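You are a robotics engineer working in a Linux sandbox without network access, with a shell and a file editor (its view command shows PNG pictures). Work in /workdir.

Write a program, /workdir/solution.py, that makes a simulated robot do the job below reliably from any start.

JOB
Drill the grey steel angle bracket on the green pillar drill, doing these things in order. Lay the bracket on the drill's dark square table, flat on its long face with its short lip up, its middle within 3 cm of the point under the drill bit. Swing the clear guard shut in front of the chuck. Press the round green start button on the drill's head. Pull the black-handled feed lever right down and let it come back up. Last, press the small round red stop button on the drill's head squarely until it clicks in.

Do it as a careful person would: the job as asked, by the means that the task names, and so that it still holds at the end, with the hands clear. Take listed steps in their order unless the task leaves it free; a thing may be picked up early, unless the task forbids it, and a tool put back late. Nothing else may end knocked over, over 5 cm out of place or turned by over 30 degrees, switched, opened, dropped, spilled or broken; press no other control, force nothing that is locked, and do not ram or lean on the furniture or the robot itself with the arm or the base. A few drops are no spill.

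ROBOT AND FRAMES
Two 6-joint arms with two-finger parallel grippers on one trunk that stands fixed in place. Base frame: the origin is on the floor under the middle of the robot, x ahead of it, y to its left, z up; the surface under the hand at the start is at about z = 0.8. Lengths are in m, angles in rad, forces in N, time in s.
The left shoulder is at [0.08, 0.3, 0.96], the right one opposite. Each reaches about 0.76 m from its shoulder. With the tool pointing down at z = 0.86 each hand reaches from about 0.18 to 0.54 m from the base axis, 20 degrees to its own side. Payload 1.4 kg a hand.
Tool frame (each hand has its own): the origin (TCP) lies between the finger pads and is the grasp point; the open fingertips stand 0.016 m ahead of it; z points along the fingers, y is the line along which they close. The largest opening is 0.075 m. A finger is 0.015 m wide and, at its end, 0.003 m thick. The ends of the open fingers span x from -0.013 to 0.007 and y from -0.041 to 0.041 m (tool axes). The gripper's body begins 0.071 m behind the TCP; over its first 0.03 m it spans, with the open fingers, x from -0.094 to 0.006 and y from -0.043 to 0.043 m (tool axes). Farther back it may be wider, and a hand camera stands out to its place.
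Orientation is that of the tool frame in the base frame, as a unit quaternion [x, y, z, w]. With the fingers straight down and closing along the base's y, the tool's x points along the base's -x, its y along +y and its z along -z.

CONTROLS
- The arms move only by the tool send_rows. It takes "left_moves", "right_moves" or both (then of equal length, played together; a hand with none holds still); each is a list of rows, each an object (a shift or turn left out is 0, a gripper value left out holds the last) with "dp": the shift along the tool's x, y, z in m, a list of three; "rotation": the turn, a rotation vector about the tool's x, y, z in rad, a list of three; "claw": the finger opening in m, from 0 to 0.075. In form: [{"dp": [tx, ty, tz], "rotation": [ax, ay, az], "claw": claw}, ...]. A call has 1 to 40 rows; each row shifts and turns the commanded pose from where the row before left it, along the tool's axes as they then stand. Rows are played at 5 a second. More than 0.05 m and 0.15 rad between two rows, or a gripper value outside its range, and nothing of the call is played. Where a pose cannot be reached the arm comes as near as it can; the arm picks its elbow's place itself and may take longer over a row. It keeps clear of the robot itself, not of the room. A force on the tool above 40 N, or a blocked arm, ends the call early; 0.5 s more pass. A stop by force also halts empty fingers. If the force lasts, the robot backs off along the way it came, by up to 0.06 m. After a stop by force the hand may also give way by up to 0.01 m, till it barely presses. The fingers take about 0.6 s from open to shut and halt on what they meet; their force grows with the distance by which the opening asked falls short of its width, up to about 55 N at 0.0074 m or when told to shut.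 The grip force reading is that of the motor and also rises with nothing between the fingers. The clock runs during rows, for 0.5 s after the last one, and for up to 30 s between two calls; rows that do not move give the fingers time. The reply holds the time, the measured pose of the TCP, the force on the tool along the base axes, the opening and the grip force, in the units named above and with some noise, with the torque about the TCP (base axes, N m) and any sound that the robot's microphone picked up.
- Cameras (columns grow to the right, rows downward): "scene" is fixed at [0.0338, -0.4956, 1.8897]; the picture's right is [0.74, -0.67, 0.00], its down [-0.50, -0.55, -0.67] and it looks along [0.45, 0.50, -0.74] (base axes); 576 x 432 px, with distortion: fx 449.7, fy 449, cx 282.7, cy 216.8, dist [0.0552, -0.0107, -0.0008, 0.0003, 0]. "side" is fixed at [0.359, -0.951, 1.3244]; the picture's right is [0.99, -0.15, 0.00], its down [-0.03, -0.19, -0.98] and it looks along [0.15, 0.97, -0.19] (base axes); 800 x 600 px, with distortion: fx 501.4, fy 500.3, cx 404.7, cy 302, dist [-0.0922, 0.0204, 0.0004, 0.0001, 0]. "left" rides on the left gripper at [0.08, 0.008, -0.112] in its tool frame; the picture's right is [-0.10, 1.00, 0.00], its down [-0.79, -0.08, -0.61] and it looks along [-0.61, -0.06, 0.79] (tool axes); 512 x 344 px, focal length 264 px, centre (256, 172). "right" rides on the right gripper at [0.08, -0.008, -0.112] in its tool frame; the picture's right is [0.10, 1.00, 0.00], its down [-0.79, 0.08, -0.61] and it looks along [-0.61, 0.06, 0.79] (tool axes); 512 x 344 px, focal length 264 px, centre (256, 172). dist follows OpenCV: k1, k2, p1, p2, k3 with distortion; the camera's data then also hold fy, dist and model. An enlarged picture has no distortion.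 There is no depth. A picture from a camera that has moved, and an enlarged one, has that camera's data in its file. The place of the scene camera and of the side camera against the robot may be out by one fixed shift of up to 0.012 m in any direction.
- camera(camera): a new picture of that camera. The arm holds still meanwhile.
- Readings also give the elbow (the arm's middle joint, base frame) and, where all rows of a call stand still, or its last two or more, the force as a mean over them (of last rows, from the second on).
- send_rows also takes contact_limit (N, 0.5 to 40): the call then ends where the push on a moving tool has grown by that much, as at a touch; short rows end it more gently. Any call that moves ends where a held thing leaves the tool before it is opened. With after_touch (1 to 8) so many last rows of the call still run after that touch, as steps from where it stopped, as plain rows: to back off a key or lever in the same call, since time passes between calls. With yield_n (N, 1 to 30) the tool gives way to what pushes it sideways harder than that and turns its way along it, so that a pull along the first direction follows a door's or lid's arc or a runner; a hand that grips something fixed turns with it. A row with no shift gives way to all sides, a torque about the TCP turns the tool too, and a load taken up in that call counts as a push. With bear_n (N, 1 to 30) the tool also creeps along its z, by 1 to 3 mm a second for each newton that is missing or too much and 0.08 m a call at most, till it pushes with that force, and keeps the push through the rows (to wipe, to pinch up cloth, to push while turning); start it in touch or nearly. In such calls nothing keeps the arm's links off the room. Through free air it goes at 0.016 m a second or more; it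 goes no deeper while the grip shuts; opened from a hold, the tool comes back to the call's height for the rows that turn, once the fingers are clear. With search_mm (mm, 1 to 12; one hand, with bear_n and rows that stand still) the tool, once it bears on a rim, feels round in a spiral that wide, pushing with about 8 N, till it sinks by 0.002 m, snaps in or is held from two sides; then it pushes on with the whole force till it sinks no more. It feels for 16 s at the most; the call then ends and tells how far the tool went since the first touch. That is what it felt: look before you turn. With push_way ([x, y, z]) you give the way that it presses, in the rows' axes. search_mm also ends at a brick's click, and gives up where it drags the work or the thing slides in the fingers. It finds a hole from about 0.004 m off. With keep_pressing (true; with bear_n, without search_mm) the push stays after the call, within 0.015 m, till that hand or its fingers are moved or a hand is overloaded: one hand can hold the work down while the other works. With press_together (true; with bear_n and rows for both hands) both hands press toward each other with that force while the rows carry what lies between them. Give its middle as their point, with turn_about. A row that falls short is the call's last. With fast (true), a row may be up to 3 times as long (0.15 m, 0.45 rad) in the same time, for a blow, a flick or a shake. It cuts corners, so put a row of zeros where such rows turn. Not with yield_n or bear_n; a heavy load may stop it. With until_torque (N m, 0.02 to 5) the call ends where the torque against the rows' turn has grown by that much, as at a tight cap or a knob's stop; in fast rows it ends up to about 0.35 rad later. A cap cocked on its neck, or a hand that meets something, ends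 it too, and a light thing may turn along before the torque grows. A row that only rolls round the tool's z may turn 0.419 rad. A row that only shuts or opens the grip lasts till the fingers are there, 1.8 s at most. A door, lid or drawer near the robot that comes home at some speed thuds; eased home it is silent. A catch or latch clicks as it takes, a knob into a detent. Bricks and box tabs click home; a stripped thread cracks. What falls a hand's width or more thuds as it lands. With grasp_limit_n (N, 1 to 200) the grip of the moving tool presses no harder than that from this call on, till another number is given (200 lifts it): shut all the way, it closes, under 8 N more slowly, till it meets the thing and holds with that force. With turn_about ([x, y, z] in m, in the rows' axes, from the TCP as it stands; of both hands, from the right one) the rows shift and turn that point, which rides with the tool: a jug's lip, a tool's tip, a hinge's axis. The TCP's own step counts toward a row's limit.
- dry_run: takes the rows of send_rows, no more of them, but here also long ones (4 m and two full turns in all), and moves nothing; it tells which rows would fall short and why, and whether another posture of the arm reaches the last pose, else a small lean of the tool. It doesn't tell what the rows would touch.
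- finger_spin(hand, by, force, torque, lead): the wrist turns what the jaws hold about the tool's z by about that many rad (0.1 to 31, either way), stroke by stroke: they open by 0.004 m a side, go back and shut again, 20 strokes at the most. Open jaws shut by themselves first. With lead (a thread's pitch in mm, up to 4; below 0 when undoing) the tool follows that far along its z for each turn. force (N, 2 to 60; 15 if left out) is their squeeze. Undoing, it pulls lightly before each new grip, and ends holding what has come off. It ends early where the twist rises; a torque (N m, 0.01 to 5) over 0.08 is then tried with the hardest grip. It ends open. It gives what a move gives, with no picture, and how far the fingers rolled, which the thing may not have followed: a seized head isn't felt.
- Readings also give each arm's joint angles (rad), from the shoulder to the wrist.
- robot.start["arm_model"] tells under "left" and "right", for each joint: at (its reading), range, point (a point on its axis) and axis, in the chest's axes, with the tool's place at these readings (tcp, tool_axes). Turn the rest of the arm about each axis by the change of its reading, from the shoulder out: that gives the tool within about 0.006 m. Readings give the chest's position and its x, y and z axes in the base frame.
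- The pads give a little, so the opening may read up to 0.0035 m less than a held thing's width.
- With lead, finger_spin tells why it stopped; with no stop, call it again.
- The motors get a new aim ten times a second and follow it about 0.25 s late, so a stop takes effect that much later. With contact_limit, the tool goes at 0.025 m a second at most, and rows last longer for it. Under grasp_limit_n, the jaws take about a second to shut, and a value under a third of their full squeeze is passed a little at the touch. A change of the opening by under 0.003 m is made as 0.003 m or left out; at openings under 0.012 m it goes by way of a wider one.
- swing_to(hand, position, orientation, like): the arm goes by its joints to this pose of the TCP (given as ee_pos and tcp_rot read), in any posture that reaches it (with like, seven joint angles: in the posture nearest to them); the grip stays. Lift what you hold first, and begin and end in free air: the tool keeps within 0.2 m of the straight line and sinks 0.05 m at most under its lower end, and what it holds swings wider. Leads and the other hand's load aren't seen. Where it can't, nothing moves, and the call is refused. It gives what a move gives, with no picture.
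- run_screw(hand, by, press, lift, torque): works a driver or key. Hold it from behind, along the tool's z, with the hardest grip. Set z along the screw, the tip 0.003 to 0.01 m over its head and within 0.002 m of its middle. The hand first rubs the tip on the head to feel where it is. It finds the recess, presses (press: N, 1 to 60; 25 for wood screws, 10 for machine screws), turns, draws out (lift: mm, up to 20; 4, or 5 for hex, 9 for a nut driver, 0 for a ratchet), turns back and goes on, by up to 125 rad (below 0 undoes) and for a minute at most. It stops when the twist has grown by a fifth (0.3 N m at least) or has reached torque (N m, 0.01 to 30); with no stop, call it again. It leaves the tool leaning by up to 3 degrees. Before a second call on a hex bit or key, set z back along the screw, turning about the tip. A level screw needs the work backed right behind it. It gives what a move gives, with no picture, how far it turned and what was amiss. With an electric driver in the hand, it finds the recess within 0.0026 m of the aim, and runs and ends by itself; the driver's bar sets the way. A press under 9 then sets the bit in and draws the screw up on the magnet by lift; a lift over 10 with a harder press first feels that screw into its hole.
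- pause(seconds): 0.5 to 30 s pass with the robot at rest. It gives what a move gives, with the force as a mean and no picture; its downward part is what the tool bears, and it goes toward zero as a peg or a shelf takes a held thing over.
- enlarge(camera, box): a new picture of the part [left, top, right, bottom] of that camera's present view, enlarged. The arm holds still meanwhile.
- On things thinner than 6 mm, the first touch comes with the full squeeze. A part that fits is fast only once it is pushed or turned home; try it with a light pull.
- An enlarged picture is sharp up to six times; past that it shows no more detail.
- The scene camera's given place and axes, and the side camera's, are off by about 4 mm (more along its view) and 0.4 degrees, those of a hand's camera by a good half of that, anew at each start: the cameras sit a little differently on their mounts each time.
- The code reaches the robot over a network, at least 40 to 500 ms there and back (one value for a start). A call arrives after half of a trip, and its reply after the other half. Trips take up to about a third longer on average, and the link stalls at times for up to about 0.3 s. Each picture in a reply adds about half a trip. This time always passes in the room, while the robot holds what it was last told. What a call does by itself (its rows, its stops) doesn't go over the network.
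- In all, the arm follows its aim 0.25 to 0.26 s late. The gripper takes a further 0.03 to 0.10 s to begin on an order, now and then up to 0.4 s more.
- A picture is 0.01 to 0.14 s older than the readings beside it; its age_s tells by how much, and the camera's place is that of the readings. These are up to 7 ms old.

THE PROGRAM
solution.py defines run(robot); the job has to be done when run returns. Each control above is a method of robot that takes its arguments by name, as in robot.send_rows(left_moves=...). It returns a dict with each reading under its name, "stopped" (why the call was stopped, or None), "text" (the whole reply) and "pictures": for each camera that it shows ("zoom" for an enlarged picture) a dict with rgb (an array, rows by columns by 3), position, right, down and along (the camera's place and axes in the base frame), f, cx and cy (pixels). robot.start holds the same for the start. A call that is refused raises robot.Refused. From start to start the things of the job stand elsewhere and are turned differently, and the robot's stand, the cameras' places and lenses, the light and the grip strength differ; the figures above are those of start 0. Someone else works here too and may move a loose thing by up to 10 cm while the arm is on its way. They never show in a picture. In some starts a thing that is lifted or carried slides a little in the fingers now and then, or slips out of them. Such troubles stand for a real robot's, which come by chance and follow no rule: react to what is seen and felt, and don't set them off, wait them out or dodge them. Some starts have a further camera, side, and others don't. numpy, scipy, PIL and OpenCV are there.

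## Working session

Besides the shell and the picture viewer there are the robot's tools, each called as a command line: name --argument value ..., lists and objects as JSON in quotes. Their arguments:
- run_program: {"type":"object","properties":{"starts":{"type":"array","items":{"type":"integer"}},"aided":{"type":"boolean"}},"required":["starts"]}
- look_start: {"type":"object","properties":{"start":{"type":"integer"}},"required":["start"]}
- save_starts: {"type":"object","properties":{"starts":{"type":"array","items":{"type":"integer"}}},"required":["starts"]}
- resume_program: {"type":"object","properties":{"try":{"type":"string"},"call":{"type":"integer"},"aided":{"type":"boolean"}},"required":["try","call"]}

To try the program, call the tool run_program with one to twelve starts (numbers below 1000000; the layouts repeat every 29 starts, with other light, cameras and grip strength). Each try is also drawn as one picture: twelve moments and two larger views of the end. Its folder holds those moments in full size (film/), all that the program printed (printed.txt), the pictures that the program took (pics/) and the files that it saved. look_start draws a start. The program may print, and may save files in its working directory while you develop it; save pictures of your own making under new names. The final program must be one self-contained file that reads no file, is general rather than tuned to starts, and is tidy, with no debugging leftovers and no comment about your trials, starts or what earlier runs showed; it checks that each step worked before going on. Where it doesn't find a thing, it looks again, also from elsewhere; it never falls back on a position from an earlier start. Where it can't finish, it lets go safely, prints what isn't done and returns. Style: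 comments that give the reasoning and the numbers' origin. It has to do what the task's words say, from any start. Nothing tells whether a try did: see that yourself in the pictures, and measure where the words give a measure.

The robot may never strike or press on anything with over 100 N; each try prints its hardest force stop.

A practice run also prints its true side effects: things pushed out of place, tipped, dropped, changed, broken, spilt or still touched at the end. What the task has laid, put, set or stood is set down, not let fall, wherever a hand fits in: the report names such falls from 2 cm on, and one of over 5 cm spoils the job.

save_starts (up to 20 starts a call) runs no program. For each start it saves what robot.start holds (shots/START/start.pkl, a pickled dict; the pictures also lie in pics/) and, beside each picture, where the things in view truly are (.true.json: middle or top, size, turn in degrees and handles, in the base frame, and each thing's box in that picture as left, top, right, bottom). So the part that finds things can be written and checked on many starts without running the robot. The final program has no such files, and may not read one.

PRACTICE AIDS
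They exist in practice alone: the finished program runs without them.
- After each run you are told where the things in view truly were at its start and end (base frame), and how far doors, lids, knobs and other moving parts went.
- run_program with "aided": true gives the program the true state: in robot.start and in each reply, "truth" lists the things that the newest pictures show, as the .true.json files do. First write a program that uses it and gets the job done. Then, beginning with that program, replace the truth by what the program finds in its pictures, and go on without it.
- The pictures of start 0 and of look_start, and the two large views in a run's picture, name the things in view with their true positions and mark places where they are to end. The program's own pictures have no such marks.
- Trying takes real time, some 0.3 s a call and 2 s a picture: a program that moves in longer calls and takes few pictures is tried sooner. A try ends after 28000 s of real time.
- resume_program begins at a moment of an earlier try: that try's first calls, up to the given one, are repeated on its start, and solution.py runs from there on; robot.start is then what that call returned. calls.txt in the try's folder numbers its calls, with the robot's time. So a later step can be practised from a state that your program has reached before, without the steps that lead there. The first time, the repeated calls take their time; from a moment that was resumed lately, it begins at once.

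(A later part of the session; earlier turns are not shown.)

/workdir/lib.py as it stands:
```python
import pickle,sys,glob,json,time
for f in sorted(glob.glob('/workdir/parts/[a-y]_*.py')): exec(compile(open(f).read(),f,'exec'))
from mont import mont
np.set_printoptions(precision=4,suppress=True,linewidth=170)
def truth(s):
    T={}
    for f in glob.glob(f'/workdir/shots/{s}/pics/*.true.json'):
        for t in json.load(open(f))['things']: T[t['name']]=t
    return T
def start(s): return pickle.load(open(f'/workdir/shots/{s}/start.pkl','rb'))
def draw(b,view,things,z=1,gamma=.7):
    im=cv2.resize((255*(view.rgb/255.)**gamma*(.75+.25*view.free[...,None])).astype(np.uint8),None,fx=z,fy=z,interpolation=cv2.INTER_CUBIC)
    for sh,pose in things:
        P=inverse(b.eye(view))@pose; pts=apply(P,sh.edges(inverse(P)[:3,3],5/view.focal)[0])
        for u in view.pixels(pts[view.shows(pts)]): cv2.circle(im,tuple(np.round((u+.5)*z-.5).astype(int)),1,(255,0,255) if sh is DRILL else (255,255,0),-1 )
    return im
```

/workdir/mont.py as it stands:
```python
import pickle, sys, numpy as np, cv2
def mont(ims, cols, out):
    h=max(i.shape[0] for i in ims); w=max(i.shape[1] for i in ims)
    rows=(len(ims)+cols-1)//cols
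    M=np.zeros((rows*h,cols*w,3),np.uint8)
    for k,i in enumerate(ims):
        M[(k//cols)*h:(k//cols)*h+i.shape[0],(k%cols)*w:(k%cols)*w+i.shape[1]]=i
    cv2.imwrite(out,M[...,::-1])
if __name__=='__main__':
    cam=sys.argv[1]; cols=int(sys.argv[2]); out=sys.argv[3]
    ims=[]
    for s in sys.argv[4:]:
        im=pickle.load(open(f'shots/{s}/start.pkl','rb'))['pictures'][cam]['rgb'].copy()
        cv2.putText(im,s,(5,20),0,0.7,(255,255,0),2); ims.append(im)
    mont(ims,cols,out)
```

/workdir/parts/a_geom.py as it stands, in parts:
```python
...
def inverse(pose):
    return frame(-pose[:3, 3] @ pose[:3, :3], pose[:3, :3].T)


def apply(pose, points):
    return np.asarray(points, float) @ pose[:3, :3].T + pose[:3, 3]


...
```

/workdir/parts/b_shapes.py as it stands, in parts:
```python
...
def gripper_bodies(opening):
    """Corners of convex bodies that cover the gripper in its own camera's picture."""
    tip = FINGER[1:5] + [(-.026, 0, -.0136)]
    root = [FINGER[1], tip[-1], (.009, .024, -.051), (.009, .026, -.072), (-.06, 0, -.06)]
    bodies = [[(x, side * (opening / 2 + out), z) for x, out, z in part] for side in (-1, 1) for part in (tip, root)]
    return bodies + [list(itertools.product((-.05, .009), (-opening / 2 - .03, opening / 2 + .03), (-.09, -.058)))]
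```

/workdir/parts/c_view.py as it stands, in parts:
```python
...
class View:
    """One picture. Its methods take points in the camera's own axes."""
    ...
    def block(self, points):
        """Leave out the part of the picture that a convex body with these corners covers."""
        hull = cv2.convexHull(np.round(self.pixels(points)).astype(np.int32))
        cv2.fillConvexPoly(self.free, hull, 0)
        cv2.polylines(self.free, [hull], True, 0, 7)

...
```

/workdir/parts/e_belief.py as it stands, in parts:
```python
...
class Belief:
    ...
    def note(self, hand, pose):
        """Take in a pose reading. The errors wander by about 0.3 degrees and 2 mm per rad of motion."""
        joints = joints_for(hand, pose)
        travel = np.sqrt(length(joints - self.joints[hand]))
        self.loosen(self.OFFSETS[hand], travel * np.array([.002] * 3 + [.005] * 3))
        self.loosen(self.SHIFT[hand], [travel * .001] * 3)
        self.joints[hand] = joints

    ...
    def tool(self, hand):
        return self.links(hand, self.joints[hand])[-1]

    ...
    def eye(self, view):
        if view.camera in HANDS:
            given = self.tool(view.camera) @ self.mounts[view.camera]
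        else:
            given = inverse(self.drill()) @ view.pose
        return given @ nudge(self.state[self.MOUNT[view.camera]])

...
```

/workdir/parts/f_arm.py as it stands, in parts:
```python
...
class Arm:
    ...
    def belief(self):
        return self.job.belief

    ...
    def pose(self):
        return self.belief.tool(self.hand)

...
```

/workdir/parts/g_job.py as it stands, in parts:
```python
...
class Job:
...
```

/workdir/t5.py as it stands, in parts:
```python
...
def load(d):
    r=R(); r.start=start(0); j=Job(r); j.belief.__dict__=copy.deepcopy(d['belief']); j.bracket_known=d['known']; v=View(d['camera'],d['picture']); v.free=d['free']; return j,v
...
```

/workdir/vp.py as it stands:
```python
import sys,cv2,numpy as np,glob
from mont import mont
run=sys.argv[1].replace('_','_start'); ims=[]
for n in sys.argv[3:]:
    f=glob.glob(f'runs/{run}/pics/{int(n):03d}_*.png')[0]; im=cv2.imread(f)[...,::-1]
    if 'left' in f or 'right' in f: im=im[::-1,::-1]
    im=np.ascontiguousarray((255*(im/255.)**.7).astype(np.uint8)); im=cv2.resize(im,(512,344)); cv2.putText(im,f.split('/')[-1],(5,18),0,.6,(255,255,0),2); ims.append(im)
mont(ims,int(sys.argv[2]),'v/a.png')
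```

run_program --starts '[2904,2906,2908,2909,2910,2911,2912,2913,2914,2915,2916,2917]'

```text
start 2904: the program ran to its end; ended at 367 s after 185 calls; force stops 0; side effects: none; picture: runs/044_start2904/film.png
truly, at the start (base frame, m): engine bracket middle [0.654, -0.258, 0.815], turned 90.0 degrees; drill table top [0.65, 0.05, 0.92], turned -90.0 degrees; chuck guard middle [0.633, 0.167, 1.076], turned to 90.0 degrees (shut 0.0, open 100.0); pillar drill start button middle [0.576, 0.078, 1.25], slid to -0.0 (shut 0.0, open 0.004); drill feed lever middle [0.591, -0.039, 1.305], turned to -0.0 degrees (shut 0.0, open 100.0); pillar drill stop button middle [0.576, 0.022, 1.25], slid to -0.0 (shut 0.0, open 0.004); hand tools drawer middle [0.603, -0.15, 0.659], slid to 0.0 (shut 0.0, open 0.359); drill chuck middle [0.65, 0.05, 1.069], turned to 0.0 degrees (shut 0.0, open 360.0); pressed parts bin middle [0.67, 0.62, 0.84], turned -90.0 degrees; drill quill middle [0.65, 0.05, 1.143], slid to -0.0 (shut 0.0, open 0.08)
truly, at the end (base frame, m): engine bracket middle [0.646, 0.048, 0.935], turned 90.0 degrees; drill table top [0.65, 0.05, 0.92], turned -90.0 degrees; chuck guard middle [0.614, 0.064, 1.076], turned to 0.0 degrees (shut 0.0, open 100.0); pillar drill start button middle [0.576, 0.078, 1.25], slid to -0.0 (shut 0.0, open 0.004); drill feed lever middle [0.591, -0.039, 1.305], turned to -0.0 degrees (shut 0.0, open 100.0); pillar drill stop button middle [0.576, 0.022, 1.25], slid to -0.0 (shut 0.0, open 0.004)
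truly, parts that move: chuck guard turns from 0 (shut) to 100 (open) degrees: 90 at the start, 0 to 90 on the way, 0 at the end; pillar drill start button slides from 0 (shut) to 4 (open) mm: -0 at the start, -0 to 4 on the way, -0 at the end; drill feed lever turns from 0 (shut) to 100 (open) degrees: -0 at the start, -0 to 80 on the way, -0 at the end; pillar drill stop button slides from 0 (shut) to 4 (open) mm: -0 at the start, -0 to 4 on the way, -0 at the end; hand tools drawer slides from 0 (shut) to 359 (open) mm: 0 at the start, 0 to 0 on the way, 0 at the end; drill chuck turns from 0 (shut) to 360 (open) degrees: 0 at the start, 0 to 393865 on the way, 393865 at the end; drill quill slides from 0 (shut) to 80 (open) mm: -0 at the start, -0 to 64 on the way, -0 at the end
The bracket is drilled and the drill is stopped.

start 2906: the program ran to its end; ended at 259 s after 175 calls; force stops 0; side effects: none; picture: runs/044_start2906/film.png
truly, at the start (base frame, m): engine bracket middle [0.569, -0.295, 0.815], turned 90.0 degrees; drill table top [0.65, -0.05, 0.92], turned -90.0 degrees; chuck guard middle [0.633, 0.067, 1.076], turned to 90.0 degrees (shut 0.0, open 100.0); pillar drill start button middle [0.576, -0.022, 1.25], slid to -0.0 (shut 0.0, open 0.004); drill feed lever middle [0.591, -0.139, 1.305], turned to -0.0 degrees (shut 0.0, open 100.0); pillar drill stop button middle [0.576, -0.078, 1.25], slid to -0.0 (shut 0.0, open 0.004); wire wheel start button middle [0.581, -0.66, 0.86], slid to -0.0 (shut 0.0, open 0.004); wire wheel stop button middle [0.581, -0.715, 0.86], slid to -0.0 (shut 0.0, open 0.004); pressed parts bin middle [0.67, 0.52, 0.84], turned -90.0 degrees
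truly, at the end (base frame, m): engine bracket middle [0.644, -0.046, 0.935], turned 90.0 degrees; drill table top [0.65, -0.05, 0.92], turned -90.0 degrees; chuck guard middle [0.614, -0.036, 1.076], turned to -0.0 degrees (shut 0.0, open 100.0); pillar drill start button middle [0.576, -0.022, 1.25], slid to -0.0 (shut 0.0, open 0.004); drill feed lever middle [0.591, -0.139, 1.305], turned to -0.0 degrees (shut 0.0, open 100.0); pillar drill stop button middle [0.576, -0.078, 1.25], slid to -0.0 (shut 0.0, open 0.004); wire wheel start button middle [0.581, -0.66, 0.86], slid to -0.0 (shut 0.0, open 0.004)
truly, parts that move: chuck guard turns from 0 (shut) to 100 (open) degrees: 90 at the start, -0 to 90 on the way, -0 at the end; pillar drill start button slides from 0 (shut) to 4 (open) mm: -0 at the start, -0 to 4 on the way, -0 at the end; drill feed lever turns from 0 (shut) to 100 (open) degrees: -0 at the start, -0 to 80.1 on the way, -0 at the end; pillar drill stop button slides from 0 (shut) to 4 (open) mm: -0 at the start, -0 to 4 on the way, -0 at the end; wire wheel start button slides from 0 (shut) to 4 (open) mm: -0 at the start, -0 to -0 on the way, -0 at the end; wire wheel stop button slides from 0 (shut) to 4 (open) mm: -0 at the start, -0 to -0 on the way, -0 at the end; drill chuck turns from 0 (shut) to 360 (open) degrees: 0 at the start, 0 to 285450 on the way, 285450 at the end; drill quill slides from 0 (shut) to 80 (open) mm: -0 at the start, -0 to 64.1 on the way, -0 at the end
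The bracket is drilled and the drill is stopped.

start 2908: the program ran to its end; ended at 179 s after 94 calls; force stops 0; side effects: none; picture: runs/044_start2908/film.png
truly, at the start (base frame, m): engine bracket middle [0.694, -0.336, 0.815], turned 90.0 degrees; drill table top [0.65, 0.0, 0.92], turned -90.0 degrees; chuck guard middle [0.633, 0.117, 1.076], turned to 90.0 degrees (shut 0.0, open 100.0); pillar drill start button middle [0.576, 0.028, 1.25], slid to -0.0 (shut 0.0, open 0.004); drill feed lever middle [0.591, -0.089, 1.305], turned to -0.0 degrees (shut 0.0, open 100.0); pillar drill stop button middle [0.576, -0.028, 1.25], slid to -0.0 (shut 0.0, open 0.004); hand tools drawer middle [0.603, -0.2, 0.659], slid to 0.0 (shut 0.0, open 0.359); wire wheel start button middle [0.581, -0.61, 0.86], slid to -0.0 (shut 0.0, open 0.004); pressed parts bin middle [0.67, 0.57, 0.84], turned -90.0 degrees; drill chuck middle [0.65, 0.0, 1.069], turned to 0.0 degrees (shut 0.0, open 360.0)
truly, at the end (base frame, m): engine bracket middle [0.59, -0.002, 0.935], turned 90.0 degrees; drill table top [0.65, 0.0, 0.92], turned -90.0 degrees; chuck guard middle [0.633, 0.117, 1.076], turned to 90.0 degrees (shut 0.0, open 100.0); pillar drill start button middle [0.576, 0.028, 1.25], slid to -0.0 (shut 0.0, open 0.004); drill feed lever middle [0.591, -0.089, 1.305], turned to -0.0 degrees (shut 0.0, open 100.0); pillar drill stop button middle [0.576, -0.028, 1.25], slid to -0.0 (shut 0.0, open 0.004); wire wheel start button middle [0.581, -0.61, 0.86], slid to -0.0 (shut 0.0, open 0.004)
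truly, parts that move: chuck guard turns from 0 (shut) to 100 (open) degrees: 90 at the start, 90 to 90 on the way, 90 at the end; pillar drill start button slides from 0 (shut) to 4 (open) mm: -0 at the start, -0 to -0 on the way, -0 at the end; drill feed lever turns from 0 (shut) to 100 (open) degrees: -0 at the start, -0 to -0 on the way, -0 at the end; pillar drill stop button slides from 0 (shut) to 4 (open) mm: -0 at the start, -0 to -0 on the way, -0 at the end; hand tools drawer slides from 0 (shut) to 359 (open) mm: 0 at the start, 0 to 0 on the way, 0 at the end; wire wheel start button slides from 0 (shut) to 4 (open) mm: -0 at the start, -0 to -0 on the way, -0 at the end; drill chuck turns from 0 (shut) to 360 (open) degrees: 0 at the start, 0 to 0 on the way, 0 at the end; drill quill slides from 0 (shut) to 80 (open) mm: -0 at the start, -0 to -0 on the way, -0 at the end
Trying again: the bracket is gone
Trying again: the bracket is gone
Trying again: the bracket is gone
Trying again: the bracket is gone
Trying again: the bracket is gone
Trying again: the bracket is gone
Trying again: the bracket is gone
Trying again: the bracket is gone
Giving up: the bracket is gone
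Not done: lay the bracket under the bit; shut the guard; make sure that the bracket is still under the bit; start the drill; pull the feed lever; stop the drill; take the hands away

start 2909: the program ran to its end; ended at 346 s after 179 calls; force stops 0; side effects: none; picture: runs/044_start2909/film.png
truly, at the start (base frame, m): engine bracket middle [0.554, -0.177, 0.815], turned 90.0 degrees; drill table top [0.65, 0.05, 0.92], turned -90.0 degrees; chuck guard middle [0.633, 0.167, 1.076], turned to 90.0 degrees (shut 0.0, open 100.0); pillar drill start button middle [0.576, 0.078, 1.25], slid to -0.0 (shut 0.0, open 0.004); drill feed lever middle [0.591, -0.039, 1.305], turned to -0.0 degrees (shut 0.0, open 100.0); pillar drill stop button middle [0.576, 0.022, 1.25], slid to -0.0 (shut 0.0, open 0.004); wire wheel start button middle [0.581, -0.56, 0.86], slid to -0.0 (shut 0.0, open 0.004); hand tools drawer middle [0.603, -0.15, 0.659], slid to 0.0 (shut 0.0, open 0.359); drill chuck middle [0.65, 0.05, 1.069], turned to 0.0 degrees (shut 0.0, open 360.0); pressed parts bin middle [0.67, 0.62, 0.84], turned -90.0 degrees; drill quill middle [0.65, 0.05, 1.143], slid to -0.0 (shut 0.0, open 0.08)
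truly, at the end (base frame, m): engine bracket middle [0.641, 0.053, 0.935], turned 91.0 degrees; drill table top [0.65, 0.05, 0.92], turned -90.0 degrees; chuck guard middle [0.614, 0.064, 1.076], turned to -0.0 degrees (shut 0.0, open 100.0); pillar drill start button middle [0.576, 0.078, 1.25], slid to -0.0 (shut 0.0, open 0.004); drill feed lever middle [0.591, -0.039, 1.305], turned to -0.0 degrees (shut 0.0, open 100.0); pillar drill stop button middle [0.576, 0.022, 1.25], slid to -0.0 (shut 0.0, open 0.004); wire wheel start button middle [0.581, -0.56, 0.86], slid to -0.0 (shut 0.0, open 0.004); wire wheel stop button middle [0.581, -0.615, 0.86], slid to -0.0 (shut 0.0, open 0.004)
truly, parts that move: chuck guard turns from 0 (shut) to 100 (open) degrees: 90 at the start, -0 to 90 on the way, -0 at the end; pillar drill start button slides from 0 (shut) to 4 (open) mm: -0 at the start, -0 to 4 on the way, -0 at the end; drill feed lever turns from 0 (shut) to 100 (open) degrees: -0 at the start, -0 to 80.1 on the way, -0 at the end; pillar drill stop button slides from 0 (shut) to 4 (open) mm: -0 at the start, -0 to 4 on the way, -0 at the end; wire wheel start button slides from 0 (shut) to 4 (open) mm: -0 at the start, -0 to -0 on the way, -0 at the end; hand tools drawer slides from 0 (shut) to 359 (open) mm: 0 at the start, 0 to 0 on the way, 0 at the end; drill chuck turns from 0 (shut) to 360 (open) degrees: 0 at the start, 0 to 397528 on the way, 397528 at the end; drill quill slides from 0 (shut) to 80 (open) mm: -0 at the start, -0 to 64.1 on the way, -0 at the end
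The bracket is drilled and the drill is stopped.

start 2910: the program ran to its end; ended at 297 s after 166 calls; force stops 0; side effects: none; picture: runs/044_start2910/film.png
truly, at the start (base frame, m): engine bracket middle [0.436, -0.257, 0.815], turned 90.0 degrees; drill table top [0.65, 0.0, 0.92], turned -90.0 degrees; chuck guard middle [0.633, 0.117, 1.076], turned to 90.0 degrees (shut 0.0, open 100.0); pillar drill start button middle [0.576, 0.028, 1.25], slid to -0.0 (shut 0.0, open 0.004); drill feed lever middle [0.591, -0.089, 1.305], turned to -0.0 degrees (shut 0.0, open 100.0); pillar drill stop button middle [0.576, -0.028, 1.25], slid to -0.0 (shut 0.0, open 0.004); hand tools drawer middle [0.603, -0.2, 0.659], slid to 0.0 (shut 0.0, open 0.359); wire wheel start button middle [0.581, -0.61, 0.86], slid to -0.0 (shut 0.0, open 0.004); pressed parts bin middle [0.67, 0.57, 0.84], turned -90.0 degrees; drill chuck middle [0.65, 0.0, 1.069], turned to 0.0 degrees (shut 0.0, open 360.0)
truly, at the end (base frame, m): engine bracket middle [0.647, 0.002, 0.935], turned 89.0 degrees; drill table top [0.65, 0.0, 0.92], turned -90.0 degrees; chuck guard middle [0.614, 0.014, 1.076], turned to 0.0 degrees (shut 0.0, open 100.0); pillar drill start button middle [0.576, 0.028, 1.25], slid to -0.0 (shut 0.0, open 0.004); drill feed lever middle [0.591, -0.089, 1.305], turned to -0.0 degrees (shut 0.0, open 100.0); pillar drill stop button middle [0.576, -0.028, 1.25], slid to -0.0 (shut 0.0, open 0.004); wire wheel start button middle [0.581, -0.61, 0.86], slid to -0.0 (shut 0.0, open 0.004); wire wheel stop button middle [0.581, -0.665, 0.86], slid to -0.0 (shut 0.0, open 0.004)
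truly, parts that move: chuck guard turns from 0 (shut) to 100 (open) degrees: 90 at the start, 0 to 90 on the way, 0 at the end; pillar drill start button slides from 0 (shut) to 4 (open) mm: -0 at the start, -0 to 4 on the way, -0 at the end; drill feed lever turns from 0 (shut) to 100 (open) degrees: -0 at the start, -0 to 80.1 on the way, -0 at the end; pillar drill stop button slides from 0 (shut) to 4 (open) mm: -0 at the start, -0 to 4 on the way, -0 at the end; hand tools drawer slides from 0 (shut) to 359 (open) mm: 0 at the start, 0 to 0 on the way, 0 at the end; wire wheel start button slides from 0 (shut) to 4 (open) mm: -0 at the start, -0 to -0 on the way, -0 at the end; drill chuck turns from 0 (shut) to 360 (open) degrees: 0 at the start, 0 to 312690 on the way, 312690 at the end; drill quill slides from 0 (shut) to 80 (open) mm: -0 at the start, -0 to 64.1 on the way, -0 at the end
Trying again: the left hand was stopped: stopped in row 9 (left hand): the held thing left the tool; the commanded pose is now the measured one
The bracket is drilled and the drill is stopped.

start 2911: the program ran to its end; ended at 334 s after 213 calls; force stops 0; side effects: none; picture: runs/044_start2911/film.png
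truly, at the start (base frame, m): engine bracket middle [0.671, -0.208, 0.815], turned 90.0 degrees; drill table top [0.7, 0.0, 0.92], turned -90.0 degrees; chuck guard middle [0.683, 0.117, 1.076], turned to 90.0 degrees (shut 0.0, open 100.0); pillar drill start button middle [0.626, 0.028, 1.25], slid to -0.0 (shut 0.0, open 0.004); drill feed lever middle [0.641, -0.089, 1.305], turned to -0.0 degrees (shut 0.0, open 100.0); pillar drill stop button middle [0.626, -0.028, 1.25], slid to -0.0 (shut 0.0, open 0.004); hand tools drawer middle [0.653, -0.2, 0.659], slid to 0.0 (shut 0.0, open 0.359); pressed parts bin middle [0.72, 0.57, 0.84], turned -90.0 degrees
truly, at the end (base frame, m): engine bracket middle [0.694, 0.0, 0.935], turned 90.0 degrees; drill table top [0.7, 0.0, 0.92], turned -90.0 degrees; chuck guard middle [0.664, 0.014, 1.076], turned to -0.0 degrees (shut 0.0, open 100.0); pillar drill start button middle [0.626, 0.028, 1.25], slid to -0.0 (shut 0.0, open 0.004); drill feed lever middle [0.641, -0.089, 1.305], turned to -0.0 degrees (shut 0.0, open 100.0); pillar drill stop button middle [0.626, -0.028, 1.25], slid to -0.0 (shut 0.0, open 0.004); wire wheel start button middle [0.631, -0.61, 0.86], slid to -0.0 (shut 0.0, open 0.004)
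truly, parts that move: chuck guard turns from 0 (shut) to 100 (open) degrees: 90 at the start, -0 to 90 on the way, -0 at the end; pillar drill start button slides from 0 (shut) to 4 (open) mm: -0 at the start, -0 to 4 on the way, -0 at the end; drill feed lever turns from 0 (shut) to 100 (open) degrees: -0 at the start, -0 to 80.1 on the way, -0 at the end; pillar drill stop button slides from 0 (shut) to 4 (open) mm: -0 at the start, -0 to 4 on the way, -0 at the end; hand tools drawer slides from 0 (shut) to 359 (open) mm: 0 at the start, 0 to 0 on the way, 0 at the end; drill chuck turns from 0 (shut) to 360 (open) degrees: 0 at the start, 0 to 294174 on the way, 294174 at the end; drill quill slides from 0 (shut) to 80 (open) mm: -0 at the start, -0 to 64.1 on the way, -0 at the end; wire wheel start button slides from 0 (shut) to 4 (open) mm: -0 at the start, -0 to -0 on the way, -0 at the end
Trying again: the bracket seems to have been moved
The bracket is drilled and the drill is stopped.

start 2912: the program ran to its end; ended at 456 s after 239 calls; force stops 0; side effects: none; picture: runs/044_start2912/film.png
truly, at the start (base frame, m): engine bracket middle [0.642, -0.172, 0.815], turned 90.0 degrees; drill table top [0.7, 0.0, 0.92], turned -90.0 degrees; chuck guard middle [0.683, 0.117, 1.076], turned to 90.0 degrees (shut 0.0, open 100.0); pillar drill start button middle [0.626, 0.028, 1.25], slid to -0.0 (shut 0.0, open 0.004); drill feed lever middle [0.641, -0.089, 1.305], turned to -0.0 degrees (shut 0.0, open 100.0); pillar drill stop button middle [0.626, -0.028, 1.25], slid to -0.0 (shut 0.0, open 0.004); hand tools drawer middle [0.653, -0.2, 0.659], slid to 0.0 (shut 0.0, open 0.359); pressed parts bin middle [0.72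, 0.57, 0.84], turned -90.0 degrees
truly, at the end (base frame, m): engine bracket middle [0.695, 0.0, 0.935], turned 89.0 degrees; drill table top [0.7, 0.0, 0.92], turned -90.0 degrees; chuck guard middle [0.664, 0.014, 1.076], turned to 0.0 degrees (shut 0.0, open 100.0); pillar drill start button middle [0.626, 0.028, 1.25], slid to -0.0 (shut 0.0, open 0.004); drill feed lever middle [0.641, -0.089, 1.305], turned to -0.0 degrees (shut 0.0, open 100.0); pillar drill stop button middle [0.626, -0.028, 1.25], slid to -0.0 (shut 0.0, open 0.004)
truly, parts that move: chuck guard turns from 0 (shut) to 100 (open) degrees: 90 at the start, 0 to 90 on the way, 0 at the end; pillar drill start button slides from 0 (shut) to 4 (open) mm: -0 at the start, -0 to 4 on the way, -0 at the end; drill feed lever turns from 0 (shut) to 100 (open) degrees: -0 at the start, -0 to 80.1 on the way, -0 at the end; pillar drill stop button slides from 0 (shut) to 4 (open) mm: -0 at the start, -0 to 4 on the way, -0 at the end; hand tools drawer slides from 0 (shut) to 359 (open) mm: 0 at the start, 0 to 0 on the way, 0 at the end; drill chuck turns from 0 (shut) to 360 (open) degrees: 0 at the start, 0 to 397163 on the way, 397163 at the end; drill quill slides from 0 (shut) to 80 (open) mm: -0 at the start, -0 to 64.1 on the way, -0 at the end; wire wheel start button slides from 0 (shut) to 4 (open) mm: -0 at the start, -0 to -0 on the way, -0 at the end
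The bracket is drilled and the drill is stopped.

start 2913: the program ran to its end; ended at 260 s after 172 calls; force stops 0; side effects: none; picture: runs/044_start2913/film.png
truly, at the start (base frame, m): engine bracket middle [0.563, -0.331, 0.815], turned 90.0 degrees; drill table top [0.65, -0.05, 0.92], turned -90.0 degrees; chuck guard middle [0.633, 0.067, 1.076], turned to 90.0 degrees (shut 0.0, open 100.0); pillar drill start button middle [0.576, -0.022, 1.25], slid to -0.0 (shut 0.0, open 0.004); drill feed lever middle [0.591, -0.139, 1.305], turned to -0.0 degrees (shut 0.0, open 100.0); pillar drill stop button middle [0.576, -0.078, 1.25], slid to -0.0 (shut 0.0, open 0.004); wire wheel start button middle [0.581, -0.66, 0.86], slid to -0.0 (shut 0.0, open 0.004); wire wheel stop button middle [0.581, -0.715, 0.86], slid to -0.0 (shut 0.0, open 0.004); pressed parts bin middle [0.67, 0.52, 0.84], turned -90.0 degrees
truly, at the end (base frame, m): engine bracket middle [0.643, -0.046, 0.935], turned 91.0 degrees; drill table top [0.65, -0.05, 0.92], turned -90.0 degrees; chuck guard middle [0.614, -0.036, 1.076], turned to 0.0 degrees (shut 0.0, open 100.0); pillar drill start button middle [0.576, -0.022, 1.25], slid to -0.0 (shut 0.0, open 0.004); drill feed lever middle [0.591, -0.139, 1.305], turned to -0.0 degrees (shut 0.0, open 100.0); pillar drill stop button middle [0.576, -0.078, 1.25], slid to -0.0 (shut 0.0, open 0.004); wire wheel start button middle [0.581, -0.66, 0.86], slid to -0.0 (shut 0.0, open 0.004)
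truly, parts that move: chuck guard turns from 0 (shut) to 100 (open) degrees: 90 at the start, 0 to 90 on the way, 0 at the end; pillar drill start button slides from 0 (shut) to 4 (open) mm: -0 at the start, -0 to 4 on the way, -0 at the end; drill feed lever turns from 0 (shut) to 100 (open) degrees: -0 at the start, -0 to 80.1 on the way, -0 at the end; pillar drill stop button slides from 0 (shut) to 4 (open) mm: -0 at the start, -0 to 4 on the way, -0 at the end; wire wheel start button slides from 0 (shut) to 4 (open) mm: -0 at the start, -0 to -0 on the way, -0 at the end; wire wheel stop button slides from 0 (shut) to 4 (open) mm: -0 at the start, -0 to -0 on the way, -0 at the end; drill chuck turns from 0 (shut) to 360 (open) degrees: 0 at the start, 0 to 274030 on the way, 274030 at the end; drill quill slides from 0 (shut) to 80 (open) mm: -0 at the start, -0 to 64.1 on the way, -0 at the end
The bracket is drilled and the drill is stopped.

start 2914: the program ran to its end; ended at 302 s after 179 calls; force stops 0; side effects: none; picture: runs/044_start2914/film.png
truly, at the start (base frame, m): engine bracket middle [0.576, -0.243, 0.815], turned 90.0 degrees; drill table top [0.7, 0.0, 0.92], turned -90.0 degrees; chuck guard middle [0.683, 0.117, 1.076], turned to 90.0 degrees (shut 0.0, open 100.0); pillar drill start button middle [0.626, 0.028, 1.25], slid to -0.0 (shut 0.0, open 0.004); drill feed lever middle [0.641, -0.089, 1.305], turned to -0.0 degrees (shut 0.0, open 100.0); pillar drill stop button middle [0.626, -0.028, 1.25], slid to -0.0 (shut 0.0, open 0.004); hand tools drawer middle [0.653, -0.2, 0.659], slid to 0.0 (shut 0.0, open 0.359); wire wheel start button middle [0.631, -0.61, 0.86], slid to -0.0 (shut 0.0,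 open 0.004); wire wheel stop button middle [0.631, -0.665, 0.86], slid to -0.0 (shut 0.0, open 0.004); pressed parts bin middle [0.72, 0.57, 0.84], turned -90.0 degrees
truly, at the end (base frame, m): engine bracket middle [0.692, -0.001, 0.935], turned 89.0 degrees; drill table top [0.7, 0.0, 0.92], turned -90.0 degrees; chuck guard middle [0.664, 0.014, 1.076], turned to 0.0 degrees (shut 0.0, open 100.0); pillar drill start button middle [0.626, 0.028, 1.25], slid to -0.0 (shut 0.0, open 0.004); drill feed lever middle [0.641, -0.089, 1.305], turned to -0.0 degrees (shut 0.0, open 100.0); pillar drill stop button middle [0.626, -0.028, 1.25], slid to -0.0 (shut 0.0, open 0.004); wire wheel start button middle [0.631, -0.61, 0.86], slid to -0.0 (shut 0.0, open 0.004)
truly, parts that move: chuck guard turns from 0 (shut) to 100 (open) degrees: 90 at the start, 0 to 90 on the way, 0 at the end; pillar drill start button slides from 0 (shut) to 4 (open) mm: -0 at the start, -0 to 4 on the way, -0 at the end; drill feed lever turns from 0 (shut) to 100 (open) degrees: -0 at the start, -0 to 80.1 on the way, -0 at the end; pillar drill stop button slides from 0 (shut) to 4 (open) mm: -0 at the start, -0 to 4 on the way, -0 at the end; hand tools drawer slides from 0 (shut) to 359 (open) mm: 0 at the start, 0 to 0 on the way, 0 at the end; wire wheel start button slides from 0 (shut) to 4 (open) mm: -0 at the start, -0 to -0 on the way, -0 at the end; wire wheel stop button slides from 0 (shut) to 4 (open) mm: -0 at the start, -0 to -0 on the way, -0 at the end; drill chuck turns from 0 (shut) to 360 (open) degrees: 0 at the start, 0 to 306491 on the way, 306491 at the end
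The bracket is drilled and the drill is stopped.

start 2915: the program ran to its end; ended at 344 s after 202 calls; force stops 0; side effects: none; picture: runs/044_start2915/film.png
truly, at the start (base frame, m): engine bracket middle [0.664, -0.177, 0.815], turned 90.0 degrees; drill table top [0.7, 0.0, 0.92], turned -90.0 degrees; chuck guard middle [0.683, 0.117, 1.076], turned to 90.0 degrees (shut 0.0, open 100.0); pillar drill start button middle [0.626, 0.028, 1.25], slid to -0.0 (shut 0.0, open 0.004); drill feed lever middle [0.641, -0.089, 1.305], turned to -0.0 degrees (shut 0.0, open 100.0); pillar drill stop button middle [0.626, -0.028, 1.25], slid to -0.0 (shut 0.0, open 0.004); hand tools drawer middle [0.653, -0.2, 0.659], slid to 0.0 (shut 0.0, open 0.359); pressed parts bin middle [0.72, 0.57, 0.84], turned -90.0 degrees
truly, at the end (base frame, m): engine bracket middle [0.695, -0.003, 0.935], turned 89.0 degrees; drill table top [0.7, 0.0, 0.92], turned -90.0 degrees; chuck guard middle [0.664, 0.014, 1.076], turned to 0.0 degrees (shut 0.0, open 100.0); pillar drill start button middle [0.626, 0.028, 1.25], slid to -0.0 (shut 0.0, open 0.004); drill feed lever middle [0.641, -0.089, 1.305], turned to -0.0 degrees (shut 0.0, open 100.0); pillar drill stop button middle [0.626, -0.028, 1.25], slid to -0.0 (shut 0.0, open 0.004)
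truly, parts that move: chuck guard turns from 0 (shut) to 100 (open) degrees: 90 at the start, 0 to 90 on the way, 0 at the end; pillar drill start button slides from 0 (shut) to 4 (open) mm: -0 at the start, -0 to 4 on the way, -0 at the end; drill feed lever turns from 0 (shut) to 100 (open) degrees: -0 at the start, -0 to 80.1 on the way, -0 at the end; pillar drill stop button slides from 0 (shut) to 4 (open) mm: -0 at the start, -0 to 4 on the way, -0 at the end; hand tools drawer slides from 0 (shut) to 359 (open) mm: 0 at the start, 0 to 0 on the way, 0 at the end; drill chuck turns from 0 (shut) to 360 (open) degrees: 0 at the start, 0 to 344487 on the way, 344487 at the end; drill quill slides from 0 (shut) to 80 (open) mm: -0 at the start, -0 to 64 on the way, -0 at the end; wire wheel start button slides from 0 (shut) to 4 (open) mm: -0 at the start, -0 to -0 on the way, -0 at the end
The bracket is drilled and the drill is stopped.

start 2916: the program ran to its end; ended at 340 s after 181 calls; force stops 0; side effects: none; picture: runs/044_start2916/film.png
truly, at the start (base frame, m): engine bracket middle [0.651, -0.257, 0.815], turned 90.0 degrees; drill table top [0.7, 0.0, 0.92], turned -90.0 degrees; chuck guard middle [0.683, 0.117, 1.076], turned to 90.0 degrees (shut 0.0, open 100.0); pillar drill start button middle [0.626, 0.028, 1.25], slid to -0.0 (shut 0.0, open 0.004); drill feed lever middle [0.641, -0.089, 1.305], turned to -0.0 degrees (shut 0.0, open 100.0); pillar drill stop button middle [0.626, -0.028, 1.25], slid to -0.0 (shut 0.0, open 0.004); hand tools drawer middle [0.653, -0.2, 0.659], slid to 0.0 (shut 0.0, open 0.359); wire wheel start button middle [0.631, -0.61, 0.86], slid to -0.0 (shut 0.0, open 0.004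); pressed parts bin middle [0.72, 0.57, 0.84], turned -90.0 degrees; wire wheel stop button middle [0.631, -0.665, 0.86], slid to -0.0 (shut 0.0, open 0.004)
truly, at the end (base frame, m): engine bracket middle [0.693, -0.001, 0.935], turned 90.0 degrees; drill table top [0.7, 0.0, 0.92], turned -90.0 degrees; chuck guard middle [0.664, 0.014, 1.076], turned to -0.0 degrees (shut 0.0, open 100.0); pillar drill start button middle [0.626, 0.028, 1.25], slid to -0.0 (shut 0.0, open 0.004); drill feed lever middle [0.641, -0.089, 1.305], turned to -0.0 degrees (shut 0.0, open 100.0); pillar drill stop button middle [0.626, -0.028, 1.25], slid to -0.0 (shut 0.0, open 0.004); wire wheel start button middle [0.631, -0.61, 0.86], slid to -0.0 (shut 0.0, open 0.004)
truly, parts that move: chuck guard turns from 0 (shut) to 100 (open) degrees: 90 at the start, -0 to 90 on the way, -0 at the end; pillar drill start button slides from 0 (shut) to 4 (open) mm: -0 at the start, -0 to 4 on the way, -0 at the end; drill feed lever turns from 0 (shut) to 100 (open) degrees: -0 at the start, -0 to 80.1 on the way, -0 at the end; pillar drill stop button slides from 0 (shut) to 4 (open) mm: -0 at the start, -0 to 4 on the way, -0 at the end; hand tools drawer slides from 0 (shut) to 359 (open) mm: 0 at the start, 0 to 0 on the way, 0 at the end; wire wheel start button slides from 0 (shut) to 4 (open) mm: -0 at the start, -0 to -0 on the way, -0 at the end; wire wheel stop button slides from 0 (shut) to 4 (open) mm: -0 at the start, -0 to -0 on the way, -0 at the end; drill chuck turns from 0 (shut) to 360 (open) degrees: 0 at the start, 0 to 357191 on the way, 357191 at the end
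The bracket is drilled and the drill is stopped.

start 2917: the program ran to its end; ended at 371 s after 181 calls; force stops 0; side effects: none; picture: runs/044_start2917/film.png
truly, at the start (base frame, m): engine bracket middle [0.673, -0.218, 0.815], turned 90.0 degrees; drill table top [0.7, 0.05, 0.92], turned -90.0 degrees; chuck guard middle [0.683, 0.167, 1.076], turned to 90.0 degrees (shut 0.0, open 100.0); pillar drill start button middle [0.626, 0.078, 1.25], slid to -0.0 (shut 0.0, open 0.004); drill feed lever middle [0.641, -0.039, 1.305], turned to -0.0 degrees (shut 0.0, open 100.0); pillar drill stop button middle [0.626, 0.022, 1.25], slid to -0.0 (shut 0.0, open 0.004); hand tools drawer middle [0.653, -0.15, 0.659], slid to 0.0 (shut 0.0, open 0.359); drill chuck middle [0.7, 0.05, 1.069], turned to 0.0 degrees (shut 0.0, open 360.0)
truly, at the end (base frame, m): engine bracket middle [0.695, 0.052, 0.935], turned 90.0 degrees; drill table top [0.7, 0.05, 0.92], turned -90.0 degrees; chuck guard middle [0.664, 0.064, 1.076], turned to -0.0 degrees (shut 0.0, open 100.0); pillar drill start button middle [0.626, 0.078, 1.25], slid to -0.0 (shut 0.0, open 0.004); drill feed lever middle [0.641, -0.039, 1.305], turned to -0.0 degrees (shut 0.0, open 100.0); pillar drill stop button middle [0.626, 0.022, 1.25], slid to -0.0 (shut 0.0, open 0.004); wire wheel start button middle [0.631, -0.56, 0.86], slid to -0.0 (shut 0.0, open 0.004); wire wheel stop button middle [0.631, -0.615, 0.86], slid to -0.0 (shut 0.0, open 0.004)
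truly, parts that move: chuck guard turns from 0 (shut) to 100 (open) degrees: 90 at the start, -0 to 90 on the way, -0 at the end; pillar drill start button slides from 0 (shut) to 4 (open) mm: -0 at the start, -0 to 4 on the way, -0 at the end; drill feed lever turns from 0 (shut) to 100 (open) degrees: -0 at the start, -0 to 80.1 on the way, -0 at the end; pillar drill stop button slides from 0 (shut) to 4 (open) mm: -0 at the start, -0 to 4 on the way, -0 at the end; hand tools drawer slides from 0 (shut) to 359 (open) mm: 0 at the start, 0 to 0 on the way, 0 at the end; drill chuck turns from 0 (shut) to 360 (open) degrees: 0 at the start, 0 to 402061 on the way, 402061 at the end; drill quill slides from 0 (shut) to 80 (open) mm: -0 at the start, -0 to 64.1 on the way, -0 at the end; wire wheel start button slides from 0 (shut) to 4 (open) mm: -0 at the start, -0 to -0 on the way, -0 at the end
The bracket is drilled and the drill is stopped.
```

```bash
cd /workdir && ls runs/044_start2908/pics | grep png | tr '\n' ' '; awk '$4=="camera"||$4=="enlarge"{printf "%s(%s) ",$1,$2}' runs/044_start2908/calls.txt
```

```text
000_left.png 000_right.png 000_scene.png 000_side.png 009_zoom.png 012_right.png 015_right.png 017_right.png 019_right.png 035_right.png 055_right.png 060_right.png 062_right.png 067_right.png 070_right.png 075_right.png 077_right.png 082_right.png 085_right.png 090_right.png 092_right.png 097_right.png 099_right.png 104_right.png 106_right.png 111_right.png 113_right.png 7(15.7) 9(26.2) 11(32.5) 13(34.3) 15(36.3) 27(60.0) 43(82.3) 47(90.2) 49(93.1) 53(100.5) 55(103.2) 59(111.4) 61(114.3) 65(122.2) 67(125.3) 71(132.8) 73(135.7) 77(143.4) 79(146.4) 83(153.7) 85(156.7) 89(164.8) 91(167.7) 
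```

```bash
cd /workdir && OMP_NUM_THREADS=1 python3 vp.py 044_2908 3 12 17 35 55 60 62
```

```text
(no output)
```

View /workdir/v/a.png

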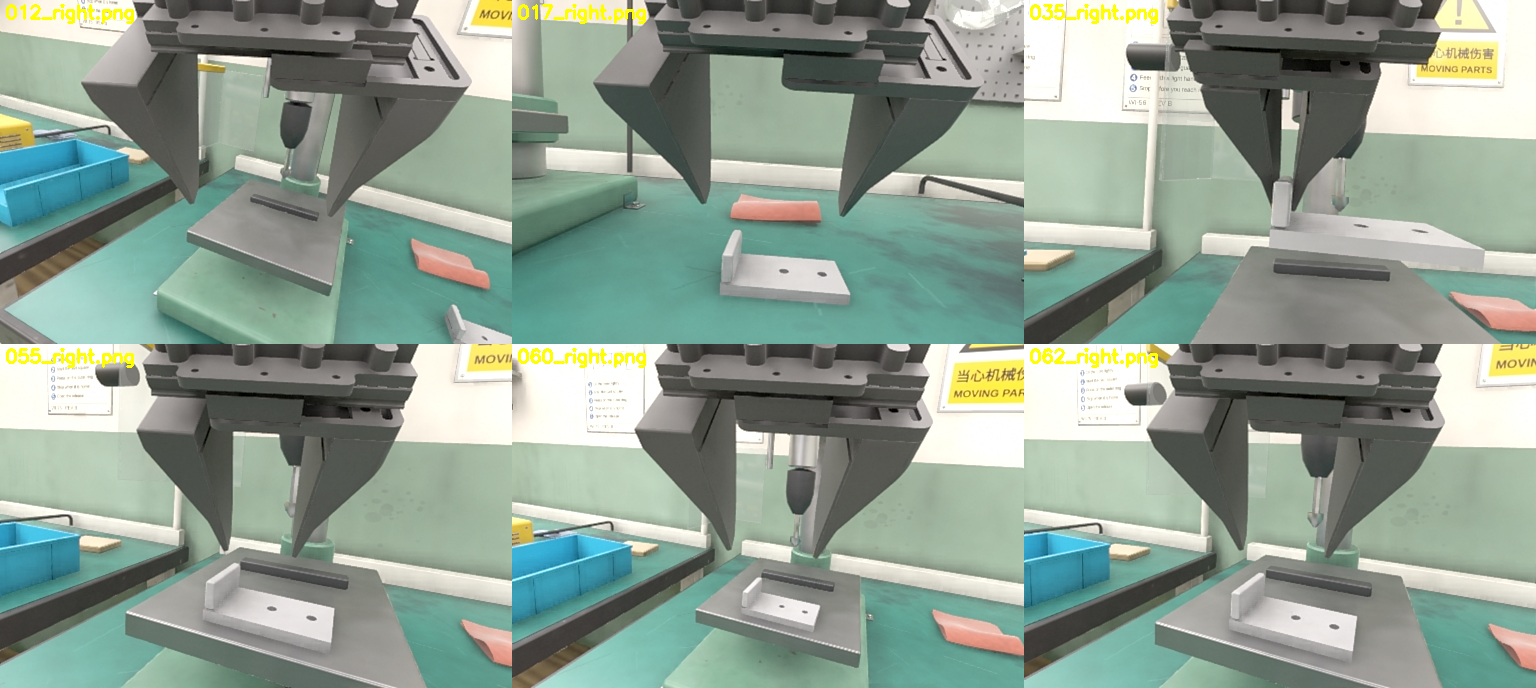

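```bash
cd /workdir && cat runs/044_start2908/pics/055_right.json | tr -d ' \n' | cut -c1-500; echo; cat > t18.py <<'E'
"replay the hand pictures of an unaided run"
from lib import *
from PIL import Image
def pic(f):
    d=json.load(open(f[:-4]+'.json')); d['rgb']=np.array(Image.open(f).convert('RGB')); return d
class R: Refused=KeyError
def job(run,s):
    r=R(); r.start=start(s); j=Job(r); return j,sorted(glob.glob('runs/%s_start%d/pics/*.png'%(run,s)))
def hv(j,f,w):
    hand=f.split('_')[-1][:-4]; v=View(hand,pic(f)); j.belief.note(hand,v.pose@inverse(j.belief.mounts[hand]))
    for body in gripper_bodies(w): v.block(apply(inverse(j.belief.eye(v))@j.belief.tool(hand),body))
    return v
E
```

```text
{"position":[0.4017,-0.0406,1.0294],"right":[-0.3018,0.9534,-0.0017],"down":[0.0575,0.02,0.9981],"along":[0.9516,0.3011,-0.0609],"f":264.1,"cx":256.0,"cy":172.0,"age_s":0.02}
```

save_starts --starts '[2908]'

```text
shots/2908: start.pkl, pics/000_scene.true.json, pics/000_right.true.json, pics/000_left.true.json, pics/000_side.true.json
```

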